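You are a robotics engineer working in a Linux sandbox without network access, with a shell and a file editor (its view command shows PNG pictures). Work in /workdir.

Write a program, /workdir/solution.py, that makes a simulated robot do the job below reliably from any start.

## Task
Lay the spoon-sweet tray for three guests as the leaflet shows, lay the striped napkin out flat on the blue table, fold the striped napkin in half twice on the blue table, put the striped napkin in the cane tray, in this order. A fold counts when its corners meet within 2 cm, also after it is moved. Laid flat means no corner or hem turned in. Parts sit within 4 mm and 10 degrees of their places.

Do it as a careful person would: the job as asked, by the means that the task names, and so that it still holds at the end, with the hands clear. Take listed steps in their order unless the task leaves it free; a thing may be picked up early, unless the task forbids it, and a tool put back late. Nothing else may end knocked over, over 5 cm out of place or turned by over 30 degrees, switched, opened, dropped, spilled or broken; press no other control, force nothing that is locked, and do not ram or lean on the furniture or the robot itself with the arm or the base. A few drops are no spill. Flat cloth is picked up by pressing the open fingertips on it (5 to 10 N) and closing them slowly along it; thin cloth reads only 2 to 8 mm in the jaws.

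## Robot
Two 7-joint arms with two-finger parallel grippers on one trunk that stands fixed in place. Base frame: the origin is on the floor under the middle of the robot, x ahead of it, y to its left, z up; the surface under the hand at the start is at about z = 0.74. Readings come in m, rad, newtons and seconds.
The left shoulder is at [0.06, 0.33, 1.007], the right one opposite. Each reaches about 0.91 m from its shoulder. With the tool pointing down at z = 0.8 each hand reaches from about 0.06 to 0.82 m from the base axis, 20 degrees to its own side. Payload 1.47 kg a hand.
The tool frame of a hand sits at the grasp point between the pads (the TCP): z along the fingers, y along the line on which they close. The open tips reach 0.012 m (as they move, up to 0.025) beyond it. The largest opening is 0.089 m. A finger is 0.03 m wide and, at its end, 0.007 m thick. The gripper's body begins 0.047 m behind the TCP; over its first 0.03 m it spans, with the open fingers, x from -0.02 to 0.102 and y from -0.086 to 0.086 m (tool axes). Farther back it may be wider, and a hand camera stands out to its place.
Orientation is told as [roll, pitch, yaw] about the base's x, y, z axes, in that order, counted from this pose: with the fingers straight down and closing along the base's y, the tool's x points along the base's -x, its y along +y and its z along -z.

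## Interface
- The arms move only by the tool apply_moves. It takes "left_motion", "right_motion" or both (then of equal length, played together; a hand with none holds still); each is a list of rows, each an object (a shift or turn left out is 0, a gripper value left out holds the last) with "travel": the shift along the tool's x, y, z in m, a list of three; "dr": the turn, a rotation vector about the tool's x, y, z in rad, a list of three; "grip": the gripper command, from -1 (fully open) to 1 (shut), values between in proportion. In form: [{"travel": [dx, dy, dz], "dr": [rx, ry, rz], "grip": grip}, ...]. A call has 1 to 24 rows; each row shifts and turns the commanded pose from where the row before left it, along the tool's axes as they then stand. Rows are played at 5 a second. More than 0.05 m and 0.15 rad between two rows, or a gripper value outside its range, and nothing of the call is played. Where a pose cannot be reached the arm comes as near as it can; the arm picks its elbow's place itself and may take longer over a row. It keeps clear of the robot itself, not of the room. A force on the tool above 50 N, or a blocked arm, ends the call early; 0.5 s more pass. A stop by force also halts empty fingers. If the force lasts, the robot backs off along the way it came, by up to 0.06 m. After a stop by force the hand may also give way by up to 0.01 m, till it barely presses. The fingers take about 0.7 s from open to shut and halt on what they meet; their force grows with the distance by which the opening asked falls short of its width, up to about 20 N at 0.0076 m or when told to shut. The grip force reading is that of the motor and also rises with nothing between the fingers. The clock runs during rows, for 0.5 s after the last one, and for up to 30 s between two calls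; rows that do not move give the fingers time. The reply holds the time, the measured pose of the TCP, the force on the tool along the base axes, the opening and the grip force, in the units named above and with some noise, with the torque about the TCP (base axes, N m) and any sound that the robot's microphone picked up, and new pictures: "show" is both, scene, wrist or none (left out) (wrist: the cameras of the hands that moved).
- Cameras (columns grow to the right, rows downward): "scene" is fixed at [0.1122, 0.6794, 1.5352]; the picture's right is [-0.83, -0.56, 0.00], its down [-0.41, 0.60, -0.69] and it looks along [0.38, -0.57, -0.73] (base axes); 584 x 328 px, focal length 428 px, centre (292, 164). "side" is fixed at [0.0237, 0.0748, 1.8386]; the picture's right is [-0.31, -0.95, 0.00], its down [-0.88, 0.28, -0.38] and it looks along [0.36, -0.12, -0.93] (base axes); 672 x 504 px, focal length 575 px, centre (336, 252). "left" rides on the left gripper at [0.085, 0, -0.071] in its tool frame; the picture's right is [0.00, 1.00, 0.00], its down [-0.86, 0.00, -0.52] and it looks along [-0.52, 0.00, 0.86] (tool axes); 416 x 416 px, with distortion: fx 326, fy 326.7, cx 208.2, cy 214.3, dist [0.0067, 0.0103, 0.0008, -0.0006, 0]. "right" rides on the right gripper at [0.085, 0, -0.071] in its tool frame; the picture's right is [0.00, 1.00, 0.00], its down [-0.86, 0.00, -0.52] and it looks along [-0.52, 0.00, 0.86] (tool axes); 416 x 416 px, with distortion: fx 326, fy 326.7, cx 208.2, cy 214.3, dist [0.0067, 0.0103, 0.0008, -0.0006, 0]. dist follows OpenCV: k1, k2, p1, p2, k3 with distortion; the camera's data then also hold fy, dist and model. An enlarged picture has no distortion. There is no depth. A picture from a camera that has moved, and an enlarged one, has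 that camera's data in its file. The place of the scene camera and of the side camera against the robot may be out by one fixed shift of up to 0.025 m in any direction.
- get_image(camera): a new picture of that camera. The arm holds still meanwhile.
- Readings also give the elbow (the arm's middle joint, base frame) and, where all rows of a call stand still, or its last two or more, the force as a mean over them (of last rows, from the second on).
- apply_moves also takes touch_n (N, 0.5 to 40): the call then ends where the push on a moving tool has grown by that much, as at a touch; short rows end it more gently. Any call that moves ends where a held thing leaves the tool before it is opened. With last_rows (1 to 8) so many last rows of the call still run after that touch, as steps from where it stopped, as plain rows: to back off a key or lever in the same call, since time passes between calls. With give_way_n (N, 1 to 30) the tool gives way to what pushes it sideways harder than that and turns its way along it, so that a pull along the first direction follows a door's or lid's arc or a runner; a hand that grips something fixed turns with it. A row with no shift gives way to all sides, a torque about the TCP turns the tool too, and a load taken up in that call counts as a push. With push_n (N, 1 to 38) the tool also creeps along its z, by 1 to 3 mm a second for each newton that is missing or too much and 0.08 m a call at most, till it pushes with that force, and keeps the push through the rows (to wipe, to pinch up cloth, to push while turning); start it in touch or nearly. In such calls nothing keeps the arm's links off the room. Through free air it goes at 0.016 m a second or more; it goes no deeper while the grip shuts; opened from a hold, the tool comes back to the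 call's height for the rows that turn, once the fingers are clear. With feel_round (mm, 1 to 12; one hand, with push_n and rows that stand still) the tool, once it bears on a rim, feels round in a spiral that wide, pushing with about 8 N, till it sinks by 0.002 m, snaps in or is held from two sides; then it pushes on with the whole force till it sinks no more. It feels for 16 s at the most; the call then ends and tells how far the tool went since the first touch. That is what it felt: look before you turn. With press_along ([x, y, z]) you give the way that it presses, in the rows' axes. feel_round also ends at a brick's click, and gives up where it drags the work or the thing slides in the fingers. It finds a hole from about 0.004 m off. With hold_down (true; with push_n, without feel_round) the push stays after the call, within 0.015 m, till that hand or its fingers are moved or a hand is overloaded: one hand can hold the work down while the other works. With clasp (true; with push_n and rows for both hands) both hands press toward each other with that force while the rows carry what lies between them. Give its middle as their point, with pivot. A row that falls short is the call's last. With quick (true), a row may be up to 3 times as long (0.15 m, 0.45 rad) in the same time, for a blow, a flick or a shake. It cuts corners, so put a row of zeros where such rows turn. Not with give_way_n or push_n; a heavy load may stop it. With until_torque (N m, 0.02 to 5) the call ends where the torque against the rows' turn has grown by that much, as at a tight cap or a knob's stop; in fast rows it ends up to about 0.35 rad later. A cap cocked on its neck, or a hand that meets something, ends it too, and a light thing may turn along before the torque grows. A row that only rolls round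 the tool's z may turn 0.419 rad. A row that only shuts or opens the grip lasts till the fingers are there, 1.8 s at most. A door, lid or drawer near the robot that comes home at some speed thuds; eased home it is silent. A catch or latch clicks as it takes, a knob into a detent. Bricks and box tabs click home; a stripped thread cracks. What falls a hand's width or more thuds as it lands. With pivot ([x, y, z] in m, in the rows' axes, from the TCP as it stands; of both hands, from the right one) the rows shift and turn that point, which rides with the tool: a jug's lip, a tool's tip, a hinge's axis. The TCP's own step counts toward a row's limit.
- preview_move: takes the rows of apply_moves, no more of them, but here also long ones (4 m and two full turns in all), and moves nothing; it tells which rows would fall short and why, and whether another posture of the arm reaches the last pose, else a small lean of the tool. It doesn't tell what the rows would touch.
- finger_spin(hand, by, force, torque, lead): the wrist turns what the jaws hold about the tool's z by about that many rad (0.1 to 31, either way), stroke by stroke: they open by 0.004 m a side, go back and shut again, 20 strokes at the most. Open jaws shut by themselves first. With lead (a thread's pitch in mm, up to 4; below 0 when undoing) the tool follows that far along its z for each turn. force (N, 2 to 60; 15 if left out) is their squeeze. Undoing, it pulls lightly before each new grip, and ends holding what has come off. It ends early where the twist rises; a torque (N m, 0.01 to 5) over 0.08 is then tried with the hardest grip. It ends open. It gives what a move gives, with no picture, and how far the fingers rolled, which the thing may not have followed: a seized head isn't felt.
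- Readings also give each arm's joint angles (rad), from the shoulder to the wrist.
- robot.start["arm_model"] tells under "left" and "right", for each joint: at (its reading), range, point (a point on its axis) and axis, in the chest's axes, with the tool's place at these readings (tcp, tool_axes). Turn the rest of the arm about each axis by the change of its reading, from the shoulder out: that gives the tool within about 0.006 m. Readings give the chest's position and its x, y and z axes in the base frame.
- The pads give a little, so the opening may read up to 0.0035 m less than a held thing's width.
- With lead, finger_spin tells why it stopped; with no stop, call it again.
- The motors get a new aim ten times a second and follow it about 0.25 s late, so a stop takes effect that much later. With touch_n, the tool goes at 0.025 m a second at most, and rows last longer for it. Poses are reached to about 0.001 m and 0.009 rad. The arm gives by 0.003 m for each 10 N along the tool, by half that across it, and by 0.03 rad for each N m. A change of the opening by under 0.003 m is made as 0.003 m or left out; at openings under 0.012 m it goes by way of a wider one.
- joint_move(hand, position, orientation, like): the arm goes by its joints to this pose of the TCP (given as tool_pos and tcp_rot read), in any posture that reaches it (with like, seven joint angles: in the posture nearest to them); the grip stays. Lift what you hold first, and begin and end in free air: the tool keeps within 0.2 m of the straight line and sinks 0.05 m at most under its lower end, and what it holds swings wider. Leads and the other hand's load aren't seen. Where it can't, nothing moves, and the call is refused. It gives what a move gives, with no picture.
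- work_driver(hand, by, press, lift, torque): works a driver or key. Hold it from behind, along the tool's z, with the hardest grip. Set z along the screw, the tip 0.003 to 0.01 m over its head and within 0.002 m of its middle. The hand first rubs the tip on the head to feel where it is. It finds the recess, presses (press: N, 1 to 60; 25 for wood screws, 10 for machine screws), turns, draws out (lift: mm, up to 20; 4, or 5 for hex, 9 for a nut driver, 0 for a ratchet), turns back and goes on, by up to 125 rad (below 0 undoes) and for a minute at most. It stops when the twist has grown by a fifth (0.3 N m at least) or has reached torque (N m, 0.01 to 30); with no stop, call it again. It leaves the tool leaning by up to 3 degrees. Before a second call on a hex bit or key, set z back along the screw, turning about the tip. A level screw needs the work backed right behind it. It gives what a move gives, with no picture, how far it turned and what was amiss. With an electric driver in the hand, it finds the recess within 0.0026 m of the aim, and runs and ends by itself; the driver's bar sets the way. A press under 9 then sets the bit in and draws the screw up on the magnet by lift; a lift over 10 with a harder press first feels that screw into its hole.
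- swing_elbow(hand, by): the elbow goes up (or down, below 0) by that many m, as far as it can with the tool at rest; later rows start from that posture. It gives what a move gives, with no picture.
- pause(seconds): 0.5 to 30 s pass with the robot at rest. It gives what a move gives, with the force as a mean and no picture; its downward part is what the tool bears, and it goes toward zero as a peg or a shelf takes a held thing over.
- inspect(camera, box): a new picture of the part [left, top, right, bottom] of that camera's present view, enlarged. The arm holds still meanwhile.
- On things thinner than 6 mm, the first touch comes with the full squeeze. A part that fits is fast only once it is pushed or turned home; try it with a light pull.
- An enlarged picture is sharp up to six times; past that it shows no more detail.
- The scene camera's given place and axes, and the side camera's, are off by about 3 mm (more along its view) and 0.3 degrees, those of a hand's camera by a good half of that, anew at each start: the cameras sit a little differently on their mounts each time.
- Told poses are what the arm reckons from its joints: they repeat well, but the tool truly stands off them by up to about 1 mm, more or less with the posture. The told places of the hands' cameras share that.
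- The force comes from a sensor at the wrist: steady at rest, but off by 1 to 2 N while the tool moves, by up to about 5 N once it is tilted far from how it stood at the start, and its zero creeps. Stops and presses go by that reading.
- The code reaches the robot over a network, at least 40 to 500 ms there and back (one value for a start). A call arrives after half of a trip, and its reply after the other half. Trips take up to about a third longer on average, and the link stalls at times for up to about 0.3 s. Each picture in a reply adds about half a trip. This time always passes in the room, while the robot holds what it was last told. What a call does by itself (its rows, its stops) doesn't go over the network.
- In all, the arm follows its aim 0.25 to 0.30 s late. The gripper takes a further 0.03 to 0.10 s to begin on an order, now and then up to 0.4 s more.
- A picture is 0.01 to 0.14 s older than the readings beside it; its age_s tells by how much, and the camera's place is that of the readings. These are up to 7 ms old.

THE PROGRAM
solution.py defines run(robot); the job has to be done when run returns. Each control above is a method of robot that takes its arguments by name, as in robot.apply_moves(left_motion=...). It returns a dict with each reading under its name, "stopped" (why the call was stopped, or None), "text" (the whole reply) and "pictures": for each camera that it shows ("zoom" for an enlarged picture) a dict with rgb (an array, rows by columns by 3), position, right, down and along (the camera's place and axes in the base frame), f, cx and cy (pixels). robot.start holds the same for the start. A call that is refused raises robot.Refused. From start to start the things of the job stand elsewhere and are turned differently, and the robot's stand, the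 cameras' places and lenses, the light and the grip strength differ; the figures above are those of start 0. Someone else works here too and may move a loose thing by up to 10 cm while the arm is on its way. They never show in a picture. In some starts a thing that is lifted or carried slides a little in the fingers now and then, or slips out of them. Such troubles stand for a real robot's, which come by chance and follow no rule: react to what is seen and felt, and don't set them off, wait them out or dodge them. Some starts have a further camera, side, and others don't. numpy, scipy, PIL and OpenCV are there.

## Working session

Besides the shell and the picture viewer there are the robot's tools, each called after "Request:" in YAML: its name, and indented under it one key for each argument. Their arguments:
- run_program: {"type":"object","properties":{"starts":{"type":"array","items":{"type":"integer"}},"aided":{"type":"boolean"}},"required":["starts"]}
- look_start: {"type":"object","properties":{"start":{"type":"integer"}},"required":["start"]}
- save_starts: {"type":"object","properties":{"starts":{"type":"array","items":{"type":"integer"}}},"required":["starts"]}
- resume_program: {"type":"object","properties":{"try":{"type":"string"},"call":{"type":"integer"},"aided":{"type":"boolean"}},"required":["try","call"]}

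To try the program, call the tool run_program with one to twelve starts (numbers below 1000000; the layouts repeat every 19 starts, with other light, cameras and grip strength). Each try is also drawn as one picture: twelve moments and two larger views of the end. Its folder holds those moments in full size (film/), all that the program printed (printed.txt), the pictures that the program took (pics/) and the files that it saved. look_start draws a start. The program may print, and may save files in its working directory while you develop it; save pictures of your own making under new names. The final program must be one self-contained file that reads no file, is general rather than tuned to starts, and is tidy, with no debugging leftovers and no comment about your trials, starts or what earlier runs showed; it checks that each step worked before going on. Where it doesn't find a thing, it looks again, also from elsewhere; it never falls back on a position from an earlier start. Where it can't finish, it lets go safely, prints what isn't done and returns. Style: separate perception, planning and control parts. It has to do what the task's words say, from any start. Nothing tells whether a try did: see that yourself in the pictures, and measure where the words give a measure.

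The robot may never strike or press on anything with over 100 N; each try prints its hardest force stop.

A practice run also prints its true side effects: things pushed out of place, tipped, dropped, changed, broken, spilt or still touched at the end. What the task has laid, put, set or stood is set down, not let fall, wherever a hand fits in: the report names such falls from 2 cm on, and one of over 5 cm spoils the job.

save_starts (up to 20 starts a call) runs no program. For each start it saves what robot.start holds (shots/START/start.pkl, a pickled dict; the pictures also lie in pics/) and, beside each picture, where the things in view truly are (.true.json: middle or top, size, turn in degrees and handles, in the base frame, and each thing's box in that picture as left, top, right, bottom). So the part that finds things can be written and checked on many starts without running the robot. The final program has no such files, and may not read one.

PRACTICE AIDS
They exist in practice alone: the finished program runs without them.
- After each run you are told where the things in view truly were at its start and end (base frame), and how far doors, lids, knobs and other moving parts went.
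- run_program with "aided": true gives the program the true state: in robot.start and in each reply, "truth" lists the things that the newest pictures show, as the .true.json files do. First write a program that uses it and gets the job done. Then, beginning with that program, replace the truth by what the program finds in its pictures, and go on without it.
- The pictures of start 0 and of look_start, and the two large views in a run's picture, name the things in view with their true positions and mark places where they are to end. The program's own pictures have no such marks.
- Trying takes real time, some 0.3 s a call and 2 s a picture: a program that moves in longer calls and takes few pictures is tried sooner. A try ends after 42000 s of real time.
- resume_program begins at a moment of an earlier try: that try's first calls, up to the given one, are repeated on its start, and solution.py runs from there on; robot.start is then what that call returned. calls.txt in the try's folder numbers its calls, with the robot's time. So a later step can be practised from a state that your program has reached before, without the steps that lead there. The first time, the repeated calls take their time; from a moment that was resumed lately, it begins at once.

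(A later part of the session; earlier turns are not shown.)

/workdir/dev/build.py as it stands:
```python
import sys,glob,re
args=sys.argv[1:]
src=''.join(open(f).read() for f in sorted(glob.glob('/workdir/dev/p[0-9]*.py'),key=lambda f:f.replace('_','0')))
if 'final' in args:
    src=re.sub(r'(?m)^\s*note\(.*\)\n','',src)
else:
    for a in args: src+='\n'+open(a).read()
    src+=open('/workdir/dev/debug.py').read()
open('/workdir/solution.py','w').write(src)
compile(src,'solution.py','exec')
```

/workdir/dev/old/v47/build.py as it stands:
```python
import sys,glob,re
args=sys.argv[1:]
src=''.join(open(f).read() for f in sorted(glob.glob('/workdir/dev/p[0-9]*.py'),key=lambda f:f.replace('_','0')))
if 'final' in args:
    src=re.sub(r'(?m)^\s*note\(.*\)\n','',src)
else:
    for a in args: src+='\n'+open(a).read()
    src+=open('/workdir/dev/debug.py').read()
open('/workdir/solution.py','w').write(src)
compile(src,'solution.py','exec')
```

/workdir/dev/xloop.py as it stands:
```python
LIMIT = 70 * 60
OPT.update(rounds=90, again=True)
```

```bash
cd /workdir/dev; wc -l p*.py build.py xv.py xloop.py; cat p1_geometry.py
```

```text
   168 p1_geometry.py
   525 p2_perception.py
   172 p2b_napkin.py
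   182 p3_planning.py
   541 p3b_napkin.py
   237 p4_control.py
   356 p5_tray.py
   391 p6_napkin.py
    15 p9_run.py
     7 pk.py
    10 build.py
    37 xv.py
     2 xloop.py
  2643 total
"""Lays the spoon-sweet tray, then spreads, folds and stows the striped napkin."""
import copy
import itertools
from dataclasses import dataclass, field, replace

import cv2
import numpy as np
from scipy import ndimage, optimize
from scipy.spatial.transform import Rotation

# ======================================================================================
# Geometry
# ======================================================================================

TABLE_Z = 0.74
HANDS = ("left", "right")
SIDE = {"left": 1, "right": -1}
SHOULDER = {"left": np.array([0.06, 0.33, 1.007]), "right": np.array([0.06, -0.33, 1.007])}
STAND_FRONT, STAND_END = 0.162, -0.465
TOOL_DOWN = np.diag([-1.0, 1.0, -1.0])
CAMERA_AT = np.array([0.085, 0.0, -0.071])
CAMERA_PITCH = 0.543
MAX_OPENING = 0.0887
UP = np.array([0.0, 0.0, 1.0])


class Trouble(Exception):
    """A step that cannot be completed."""


def wrap(angle, period=2 * np.pi):
    return (angle + period / 2) % period - period / 2


def unit(v):
    v = np.asarray(v, float)
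    return v / max(np.linalg.norm(v), 1e-12)


def heading(angle):
    return np.array([np.cos(angle), np.sin(angle)])


def bearing(v):
    return float(np.arctan2(v[1], v[0]))


def turn2(angle):
    c, s = np.cos(angle), np.sin(angle)
    return np.array([[c, -s], [s, c]])


def dist(a, b):
    return float(np.linalg.norm(np.asarray(a, float) - np.asarray(b, float)))


def patch(xs, ys):
    return np.array(list(itertools.product(np.atleast_1d(xs), np.atleast_1d(ys))))


def lifted(xy, height):
    """Table points raised to a height over the table top."""
    xy = np.asarray(xy, float)[..., :2]
    z = np.broadcast_to(TABLE_Z + np.asarray(height, float), xy.shape[:-1])
    return np.concatenate([xy, z[..., None]], -1)


def rotation(vector):
    return cv2.Rodrigues(np.asarray(vector, float))[0]


class Pose:
    """A tool pose: place, turn about the vertical, and the way the fingers lean from straight down."""

    def __init__(self, p, yaw=0.0, lean=(0.0, 0.0)):
        self.p, self.yaw, self.lean = np.array(p, float), float(yaw), np.array(lean, float)
        self.R = rotation([self.lean[1], -self.lean[0], 0.0]) @ rotation([0.0, 0.0, self.yaw]) @ TOOL_DOWN

    @staticmethod
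    def from_axes(p, R, near_yaw):
        z = R[:, 2]
        lean = unit(z[:2]) * np.arctan2(np.hypot(z[0], z[1]), -z[2])
        upright = rotation([lean[1], -lean[0], 0.0]).T @ R @ TOOL_DOWN
        return Pose(p, near_yaw + wrap(bearing(upright[:, 0]) - near_yaw), lean)

    @property
    def xy(self):
        return self.p[:2]

    @property
    def height(self):
        return self.p[2] - TABLE_Z

    def at(self, p):
        return Pose(p, self.yaw, self.lean)

    def moved(self, xy=(0.0, 0.0), up=0.0):
        return self.at(self.p + [xy[0], xy[1], up])

    def at_height(self, height):
        return self.at(lifted(self.p, height))

    def mix(self, other, t):
        return Pose(self.p + (other.p - self.p) * t, self.yaw + (other.yaw - self.yaw) * t,
                    self.lean + (other.lean - self.lean) * t)


def arm_links(hand, pose):
    """With the elbow up: the wrist's place from the shoulder, and the ways of the forearm and of the link after it."""
    z = pose.R[:, 2]
    flange = pose.p - 0.247 * z - SHOULDER[hand]
    out = unit([flange[0], flange[1], 0.0])
    link = unit(out - (out @ z) * z)
    for _ in range(4):
        wrist = flange - 0.076 * link
        span = np.linalg.norm(wrist)
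        ahead = wrist / span
        upward = unit(UP - ahead[2] * ahead)
        dip = np.arccos(np.clip((0.3512 ** 2 + span ** 2 - 0.2977 ** 2) / (2 * 0.3512 * span), -1, 1)) + 0.2225
        forearm = np.cos(dip) * ahead - np.sin(dip) * upward
        link = unit(forearm - (forearm @ z) * z)
    return wrist, forearm, link


def arm_posture(hand, pose):
    """The distance from shoulder to wrist, the wrist's bend, and the tool's turn on the wrist."""
    wrist, forearm, link = arm_links(hand, pose)
    bend = np.arccos(np.clip(forearm @ pose.R[:, 2], -1, 1)) * np.sign(link[:2] @ wrist[:2])
    turn = np.arctan2(link @ -pose.R[:, 1], link @ -pose.R[:, 0]) % (2 * np.pi)
    return np.linalg.norm(wrist), bend, turn


def arms_apart(poses):
    """The room between the two arms, from the shoulders to the hands' cameras."""
    points, radii = [], np.array([0.115, 0.1, 0.09] + [0.055] * 7 + [0.05, 0.045, 0.025])
    for hand in HANDS:
        pose, (wrist, forearm, _) = poses[hand], arm_links(hand, poses[hand])
        points.append(np.vstack([SHOULDER[hand] + np.outer((0.0, 0.33, 0.66), wrist - 0.28 * forearm),
                                 SHOULDER[hand] + wrist - np.outer((0.28, 0.21, 0.14, 0.07, 0.0), forearm),
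                                 pose.p - np.outer((0.247, 0.18, 0.12, 0.07), pose.R[:, 2]), pose.p + pose.R @ CAMERA_AT]))
    return (np.linalg.norm(points[0][:, None] - points[1], axis=-1) - radii[:, None] - radii).min()


def reach_margin(hand, pose):
    """Positive where the arm takes the pose with room to spare; roughly in metres."""
    span, bend, turn = arm_posture(hand, pose)
    return min(0.638 - span, span - 0.165, 0.1 * (bend - 0.2), 0.1 * (np.pi - 0.2 - abs(turn - np.pi)))


def wound(hand, pose):
    """The same pose, with its yaw counted on the branch that the wrist's last joint can follow."""
    ahead = bearing(pose.p - 0.2 * pose.R[:, 2] - SHOULDER[hand])
    near = ahead + arm_posture(hand, pose)[2]
    return Pose(pose.p, near + wrap(pose.yaw - near), pose.lean)


def viewing_pose(target, distance, yaw, slant, row=0.0):
    """The tool pose whose camera sees a point from that distance, `slant` off the vertical toward `yaw`,
    `row` rad above the picture's middle."""
    pose = Pose([0, 0, 0], yaw, heading(yaw) * (slant + row - CAMERA_PITCH))
    sight = np.append(heading(yaw) * np.sin(slant), -np.cos(slant))
    return pose.at(np.asarray(target, float) - distance * sight - pose.R @ CAMERA_AT)


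def tip_length(opening):
    """How far the fingertips reach beyond the TCP."""
    return float(np.interp(opening, [0.0, 0.02, 0.04, 0.05, 0.062, 0.075, MAX_OPENING],
                           [0.0248, 0.025, 0.024, 0.0228, 0.0208, 0.0175, 0.012]))
```

```bash
cd /workdir/dev; cat p5_tray.py
```

```text
SPIRAL = sorted(patch(np.arange(-3, 4) * 0.0015, np.arange(-1, 2) * 0.0016), key=lambda step: np.hypot(step[0], 0.9 * step[1]))
PROBES = [(step, 0.0) for count in (5, 9, 13) for step in SPIRAL[:count]]
DISH_PROBES = [(step, 0.0) for step in SPIRAL[:13]]
FORK_STIFFNESS, ROCKING_OPENING, FORK_LEAN_LIMIT = 4000, 0.036, 0.0075
FORK_PROBES = [(step, turn) for count in (5, 9, 13) for turn in (0.0, 0.2, -0.2) for step in SPIRAL[:count]]


@dataclass
class Hold:
    """A part in the jaws: where its foot and its outline are in the tool's frame."""
    part: Thing
    plan: Transfer
    grasp: Pose
    foot: np.ndarray
    outline: np.ndarray


class TrayLayer:
    """Sets the jar, the glasses, the dishes and the forks into the serving tray."""

    def __init__(self, bench):
        self.bench, self.arms, self.scene = bench, bench.arms, bench.scene
        self.fork_holds = {}

    def lay(self):
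        for _ in range(3):
            for seat in SEATS:
                if seat not in self.scene.seated:
                    persist(f"a {seat[0].name} is not in its pocket", self.seat_part, *seat, attempts=10)
            if self.all_seated():
                break
        else:
            raise Trouble("not all parts stay in their pockets")
        for slot in self.fork_order():
            persist("a fork is not in the rack", self.stand_fork, slot)
        self.straighten_forks()

    def all_seated(self):
        """Looks down on the tray from two sides. A part that neither view shows in its pocket is searched for anew."""
        bench, scene = self.bench, self.scene
        hand = max(HANDS, key=lambda hand: (hand in bench.calibrated, -dist(scene.tray.xy, SHOULDER[hand][:2])))
        bench.take_turn(hand)
        doubted = list(scene.seated)
        for turn in (0.0, 0.9, -0.9):
            bench.travel(hand, overview_pose(hand, scene.tray.xy, 0.33, turn), MAX_OPENING)
            view = bench.look(hand)
            scene.refresh(view, scene.tray)
            for seat in list(doubted):
                found = fit([view], scene.seat(*seat))
                note('CHECK', seat[0].name, (found.xy - scene.seat(*seat).xy) * 1000, found.score)
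                if found.score > (0.75 if seat[0] is GLASS else 0.85) and dist(found.xy, scene.seat(*seat).xy) < 0.005:
                    doubted.remove(seat)
            if not doubted:
                return True
        scene.seated = [seat for seat in scene.seated if seat not in doubted]
        bench.survey()
        return False

    def fork_order(self):
        """The rack's slots, beginning farthest from the camera, so that no fork hides the next slot."""
        scene = self.scene
        plan = plan_transfer(scene.block_fork(SLOTS[1]), scene.rack_fork(SLOTS[1]), scene.solids())
        return sorted(SLOTS, key=lambda slot: -scene.rack_fork(slot).xy @ heading(plan.place.yaw))

    def seat_part(self, kind, place):
        scene = self.scene
        for part in [part for part in scene.loose if part.kind in STOOD_UP]:
            self.stand_up(part)
        parts = [part for part in scene.loose if part.kind is kind]
        if not parts:
            self.bench.survey()
            raise Setback("it is not to be seen")
        part = min(parts, key=lambda part: (part.lift == 0, dist(part.xy, scene.tray.xy)))
        hold = self.pick(part, lambda: part, lambda: scene.seat(kind, place))
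        scene.loose.remove(part)
        self.put(hold, lambda: scene.seat(kind, place))
        self.bench.let_go(hold.plan.hand, GRIPS[kind.name].opening(GRIPS[kind.name].room_after))
        found = scene.seat(kind, place)
        seen = scene.refresh(self.bench.look(hold.plan.hand), found)
        note('SEATED', kind.name, (found.xy - scene.seat(kind, place).xy) * 1000, seen)
        if seen and (dist(found.xy, scene.seat(kind, place).xy) > 0.004 or kind is DISH and found.score < 0.75):
            scene.loose.append(found)
            raise Setback("it does not sit in it")
        scene.seated.append((kind, place))

    def stand_fork(self, slot):
        scene = self.scene
        if not scene.forks_in_block:
            raise Trouble("a fork is not in the rack: none is left in the block")
        source = min(scene.forks_in_block, key=lambda slot: (slot == SLOTS[1], scene.block_fork(slot).xy[0]))
        hold = self.pick(scene.block, lambda: scene.block_fork(source), lambda: scene.rack_fork(slot))
        scene.forks_in_block.remove(source)
        self.put(hold, lambda: scene.rack_fork(slot))
        self.arms.set_opening([hold.plan.hand], GRIPS["fork"].opening(GRIPS["fork"].room_after), rows=4)
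        self.fork_holds[slot] = hold
        self.rock_fork(slot)
        scene.forks_in_rack.append(slot)

    def rocking_pose(self, slot):
        """The pose with the fingertips beside the top of a fork in the rack."""
        hold, fork = self.fork_holds[slot], self.scene.rack_fork(slot)
        return grasp_pose(fork, self.held_over(hold, fork, 0.0).yaw, hold.plan.tilt).moved(up=0.02)

    def rock_fork(self, slot):
        """Nudges a fork's handle until the slot stops it, which turns the tines square.
        Then nudges it back a little past upright, where it rests against the slot's side."""
        arms, hand, middle = self.arms, self.fork_holds[slot].plan.hand, self.rocking_pose(slot)
        across = unit(middle.R[:2, 1])

        def push(shift):
            arms.play({hand: arms.rows({hand: [middle.moved(across * shift)]}, 0.02, ROCKING_OPENING)[hand] + [STILL] * 3})
            return (arms.pose(hand).xy - middle.xy) @ across, arms.force(hand)[:2] @ across

        push(0.0)
        _, free = push(0.011)
        for shift in np.arange(0.0175, 0.028, 0.0008):
            reached, force = push(shift)
            if free - force > 1.2:
                break
        else:
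            self.bench.let_go(hand, ROCKING_OPENING)
            raise Trouble("a fork does not stand in the rack")
        back = reached - (free - force) / FORK_STIFFNESS - ROCKING_OPENING - 0.0009
        push(back + 0.004)
        if push(back + 0.0003)[0] > back + 0.0009:
            push(back + 0.0003)
        note('ROCK', 1000 * (back + ROCKING_OPENING + 0.0009), free - force, 1000 * ((arms.pose(hand).xy - middle.xy) @ across - back))
        arms.go(hand, arms.pose(hand).moved(across * 0.001, 0.016), speed=0.01)
        self.bench.let_go(hand, ROCKING_OPENING)

    def straighten_forks(self):
        """Looks down on the rack, and rocks those forks again that lean too far."""
        bench, scene = self.bench, self.scene
        hand = self.fork_holds[scene.forks_in_rack[-1]].plan.hand
        for _ in range(4):
            bench.take_turn(hand)
            bench.travel(hand, overview_pose(hand, scene.rack().xy, 0.31), MAX_OPENING)
            view = bench.look(hand)
            scene.refresh(view, scene.tray, least_shift=0.004)
            scene.align_tray(view, scene.rack())
            leaning = [slot for slot in SLOTS if scene.fork_lean(view, slot) > FORK_LEAN_LIMIT]
            if not leaning:
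                break
            for slot in leaning:
                hand = self.fork_holds[slot].plan.hand
                bench.take_turn(hand)
                bench.travel(hand, self.rocking_pose(slot).moved(up=0.04), ROCKING_OPENING)
                self.rock_fork(slot)
        bench.park(hand)

    def stand_up(self, part):
        """Lays a fallen part down where there is room round it, grips it aslant, and turns it onto its foot."""
        arms, bench, scene, grip = self.arms, self.bench, self.scene, GRIPS[part.kind.name]
        hand, place = righting_place(part, scene)
        note('RIGHT', hand, place.xy, place.yaw)
        for other in [other for other in scene.loose if other is not part and other.kind not in STOOD_UP]:
            if part.gap(other.corners()).min() < 0.03 and plan_transfer(part, place, scene.solids()).cost > 20:
                self.move(other, Thing(other.kind, bare_spot(other.xy, 0.08, scene)))
                hand, place = righting_place(part, scene)
        self.move(part, place)
        bench.take_turn(hand)
        astride, opening = grasp_pose(part, place.yaw + np.pi, 0.0), grip.opening(0.012)
        bench.travel(hand, astride.moved(up=HOVER), opening)
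        arms.go(hand, astride.moved(up=0.04))
        if arms.go(hand, astride, touch_n=8) != "done":
            arms.go(hand, astride.moved(up=HOVER))
            bench.survey()
            raise Setback("the fingers met something")
        top_ahead = self.widens_ahead(hand, place.yaw) if part.kind is FALLEN_GLASS else np.cos(part.yaw - place.yaw) > 0
        aslant, upright = righting_poses(part, place.yaw, top_ahead)
        arms.go(hand, aslant, speed=0.06, opening=opening)
        arms.set_opening([hand], 0.03, rows=6)
        note('ASLANT', top_ahead, arms.opening(hand))
        if arms.opening(hand) > 0.035:
            arms.go(hand, aslant.at_height(0.07), upright.moved(up=0.03), speed=0.06)
            arms.go(hand, upright.moved(up=-0.015), speed=0.01, touch_n=3)
        bench.let_go(hand, opening)
        scene.loose[scene.loose.index(part)] = Thing(STOOD_UP[part.kind], upright.xy)

    def widens_ahead(self, hand, way):
        """Feels at two places whether a glass between the fingers grows wider along a way, toward its mouth."""
        arms, pose, widths = self.arms, self.arms.pose(hand), []
        for along in (-0.011, 0.011):
            arms.go(hand, pose.moved(along * heading(way)), speed=0.06)
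            arms.set_opening([hand], 0.03, rows=6)
            widths.append(arms.opening(hand))
            arms.set_opening([hand], 0.058, rows=3)
        note('WIDTHS', np.array(widths) * 1000)
        return widths[1] > widths[0]

    def move(self, part, goal):
        """Takes a loose part to another place on the table."""
        hold = self.pick(part, lambda: part, lambda: goal)
        self.scene.loose.remove(part)
        pose = self.held_over(hold, goal, 0.0)
        self.set_down(hold, pose, 0.0)
        part.xy, part.yaw, part.lift = goal.xy, part.yaw + pose.yaw - hold.grasp.yaw, 0.0
        self.scene.loose.append(part)

    def hover_over(self, mark, part, goal):
        """Plans a part's transfer and brings the open hand over it, again if a close look shows things moved."""
        bench, scene = self.bench, self.scene
        grip = GRIPS[part().kind.name]
        for _ in range(4):
            plan = plan_transfer(part(), goal(), scene.solids())
            note('PLAN', part().kind.name, plan)
            planned = [thing.xy for thing in scene.standing()]
            bench.take_turn(plan.hand)
            bench.calibrate(plan.hand, scene.tray)
            bench.travel(plan.hand, plan.pick.moved(up=HOVER), grip.opening(grip.room_before))
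            view = bench.look(plan.hand)
            if not scene.refresh(view, mark):
                bench.survey()
                raise Setback("it is not where it was")
            for thing in scene.loose:
                if thing is not mark and dist(thing.xy, mark.xy) < 0.15 and view.sees(thing.corners()) > 0.8:
                    scene.refresh(view, thing)
            if max(dist(xy, thing.xy) for xy, thing in zip(planned, scene.standing())) < 0.012:
                return plan
        raise Setback("it is never found where it was last seen")

    def pick(self, mark, part, goal):
        """Grips a part, whose place follows from the `mark`; `part` and `goal` tell where they are now."""
        arms, plan = self.arms, self.hover_over(mark, part, goal)
        part, hand = part(), plan.hand
        grip = GRIPS[part.kind.name]
        yaw = plan.pick.yaw + (wrap(part.yaw - plan.pick.yaw, np.pi) if part.kind.period else 0)
        grasp = grasp_pose(part, yaw, plan.tilt)
        above = grasp.moved(up=part.kind.height - grip.tips_at + 0.006)
        arms.go(hand, above)
        arms.settle(hand, above, tolerance=0.001)
        if arms.go(hand, grasp, touch_n=8) != "done":
            arms.go(hand, grasp.moved(up=HOVER))
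            raise Setback("the fingers met something")
        arms.settle(hand, grasp)
        arms.set_opening([hand], max(grip.width - 0.009, 0), rows=5)
        if not grip.holds(arms.opening(hand)):
            self.bench.let_go(hand, grip.opening(grip.room_before))
            raise Setback("the jaws missed it")
        grasp = arms.pose(hand)
        return Hold(part, plan, grasp, (lifted(part.xy, part.lift) - grasp.p) @ grasp.R * [1, 0, 1],
                    (part.corners() - grasp.p) @ grasp.R)

    def in_hand(self, hold):
        """The held part as it stands now."""
        pose = self.arms.pose(hold.plan.hand)
        foot = pose.p + pose.R @ hold.foot
        return Thing(hold.part.kind, foot[:2], pose.yaw, foot[2] - TABLE_Z)

    def check_hold(self, hold):
        """Gives up a part that has left the jaws, and sets one back that has slid far in them."""
        hand = hold.plan.hand
        if not GRIPS[hold.part.kind.name].holds(self.arms.opening(hand)):
            self.arms.rest()
            if self.arms.squeeze(hand) > 4:
                self.put_back(hold)
            self.bench.survey()
            raise Setback("it slipped in the fingers")

    def held_over(self, hold, goal, height, offset=(0.0, 0.0), turn=0.0):
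        """The pose that holds a part's foot at a height over its goal, offset along the tool's level axes and turned."""
        yaw = hold.plan.place.yaw + (wrap(goal.yaw - hold.plan.place.yaw, np.pi) if goal.kind.period else 0)
        pose = Pose([0, 0, 0], yaw + turn, heading(yaw + turn) * hold.plan.tilt)
        return pose.at(lifted(goal.xy + turn2(yaw) @ offset, height) - pose.R @ hold.foot)

    def sight_tines(self, hold):
        """Holds a fork over the bare table to see where its foot is, since it turns easily between the pads."""
        hand, pose = hold.plan.hand, self.arms.pose(hold.plan.hand)
        sight = pose.R @ (hold.foot - CAMERA_AT)
        to_table = pose.R @ hold.foot - 0.13 * sight / sight[2]
        spot = bare_spot(pose.xy + to_table[:2], 0.06, self.scene)
        for ahead in (0.0, 0.025, -0.025):
            self.bench.travel(hand, pose.at(lifted(spot + (ahead, 0.0), 0) - to_table), load=hold.outline)
            self.check_hold(hold)
            foot = fork_foot(self.bench.look(hand), hold.foot)
            if foot is not None:
                hold.foot = foot * (1, 0.4, 1)
                break
        note('TINES', hold.foot * 1000)

    def aim(self, hold, goal, rim):
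        """Holds a part over its goal as a close look shows it; looks from higher up if the tray is not there."""
        bench, scene, hand = self.bench, self.scene, hold.plan.hand
        if hold.part.kind is FORK:
            self.sight_tines(hold)
        for rise in (0.13, 0.2, None):
            bench.travel(hand, self.held_over(hold, goal(), rim + 0.06), load=hold.outline)
            self.check_hold(hold)
            landmark = scene.rack() if goal().kind is FORK else Thing(POCKET[goal().kind.name], goal().xy)
            if scene.align_tray(bench.look(hand), landmark, self.in_hand(hold)) or not rise:
                return
            bench.travel(hand, self.held_over(hold, goal(), rim + rise), load=hold.outline)
            scene.refresh(bench.look(hand), scene.tray, [self.in_hand(hold)], least_shift=0.008)

    def probe(self, hold, start, lowest):
        """Lowers a part from a pose until it touches. Gives its foot's height then, or None without a touch."""
        arms, hand = self.arms, hold.plan.hand
        touched = arms.go(hand, start, touch_n=5) != "done"
        if not touched:
            arms.settle(hand, start, hold.foot)
            down = lowest - self.in_hand(hold).lift
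            touched = arms.go(hand, arms.pose(hand).moved(up=down), speed=0.007, touch_n=3) != "done"
        return self.in_hand(hold).lift if touched else None

    def put(self, hold, goal):
        """Carries a part to its goal and lowers it, at places round about while it meets the rim.
        A part may have slid in the jaws, so a step between two touches tells the floor as well as its height does."""
        arms, hand = self.arms, hold.plan.hand
        rim, floor = RACK_TOP if hold.part.kind is FORK else CORK_TOP, goal().lift
        arms.go(hand, arms.pose(hand).moved(up=0.045), speed=0.08)
        self.check_hold(hold)
        pattern = {FORK: FORK_PROBES, DISH: DISH_PROBES}.get(hold.part.kind, PROBES)
        probes, touches, clear = list(pattern), [], rim + 0.012
        for count in range(len(pattern)):
            offset, turn = probe = probes.pop(0)
            if not touches or not offset.any() and (hold.part.kind is FORK or count == 5):
                self.aim(hold, goal, rim)
            depth = self.probe(hold, self.held_over(hold, goal(), clear, offset, turn), floor - 0.005)
            note('DOWN', hold.part.kind.name, count, offset * 1000, turn, depth or 0.0)
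            self.check_hold(hold)
            if depth is None or depth > rim + 0.018:
                arms.go(hand, arms.pose(hand).moved(up=0.03), speed=0.05)
                probes, touches = list(pattern), []
                continue
            if depth < 0.4 * rim + 0.6 * floor or any((rim - floor) / 2 < other - depth < rim - floor + 0.003 for other, _ in touches):
                return
            if hold.part.kind is FORK and len(touches) > 1 and all(abs(other - depth) < 0.0015 for other, _ in touches[:2]):
                hold.foot[2], depth, touches = hold.foot[2] + depth - rim, rim, [(rim, probe)]
            lower = [spot for other, spot in touches if depth - other > (rim - floor) / 2]
            probes = lower[:1] + probes
            touches = [(depth, probe)] + ([] if lower else touches)
            clear = depth + 0.004 + (rim - floor) * (depth < floor + 0.018)
            arms.go(hand, arms.pose(hand).moved(up=clear - depth), speed=0.05)
        self.put_back(hold)
        self.bench.survey()
        raise Setback("it does not go in")

    def set_down(self, hold, pose, lift):
        """Lowers a part by touch onto ground of a height, from over a pose, and lets go of it."""
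        hand, grip = hold.plan.hand, GRIPS[hold.part.kind.name]
        self.arms.go(hand, self.arms.pose(hand).moved(up=0.04), speed=0.08)
        self.bench.travel(hand, pose.moved(up=0.06), load=hold.outline + (0, 0, 0.04))
        if self.arms.squeeze(hand) < 4:
            self.bench.survey()
            raise Setback("it slipped out of the fingers")
        self.probe(hold, pose.moved(up=0.03), lift - 0.005)
        self.bench.let_go(hand, grip.opening(grip.room_after))

    def put_back(self, hold):
        """Sets a part down where it was taken from."""
        part = hold.part
        self.set_down(hold, hold.grasp, part.lift)
        if part.kind is FORK:
            self.scene.forks_in_block.insert(0, min(SLOTS, key=lambda slot: dist(self.scene.block.outward(slot), part.xy)))
```

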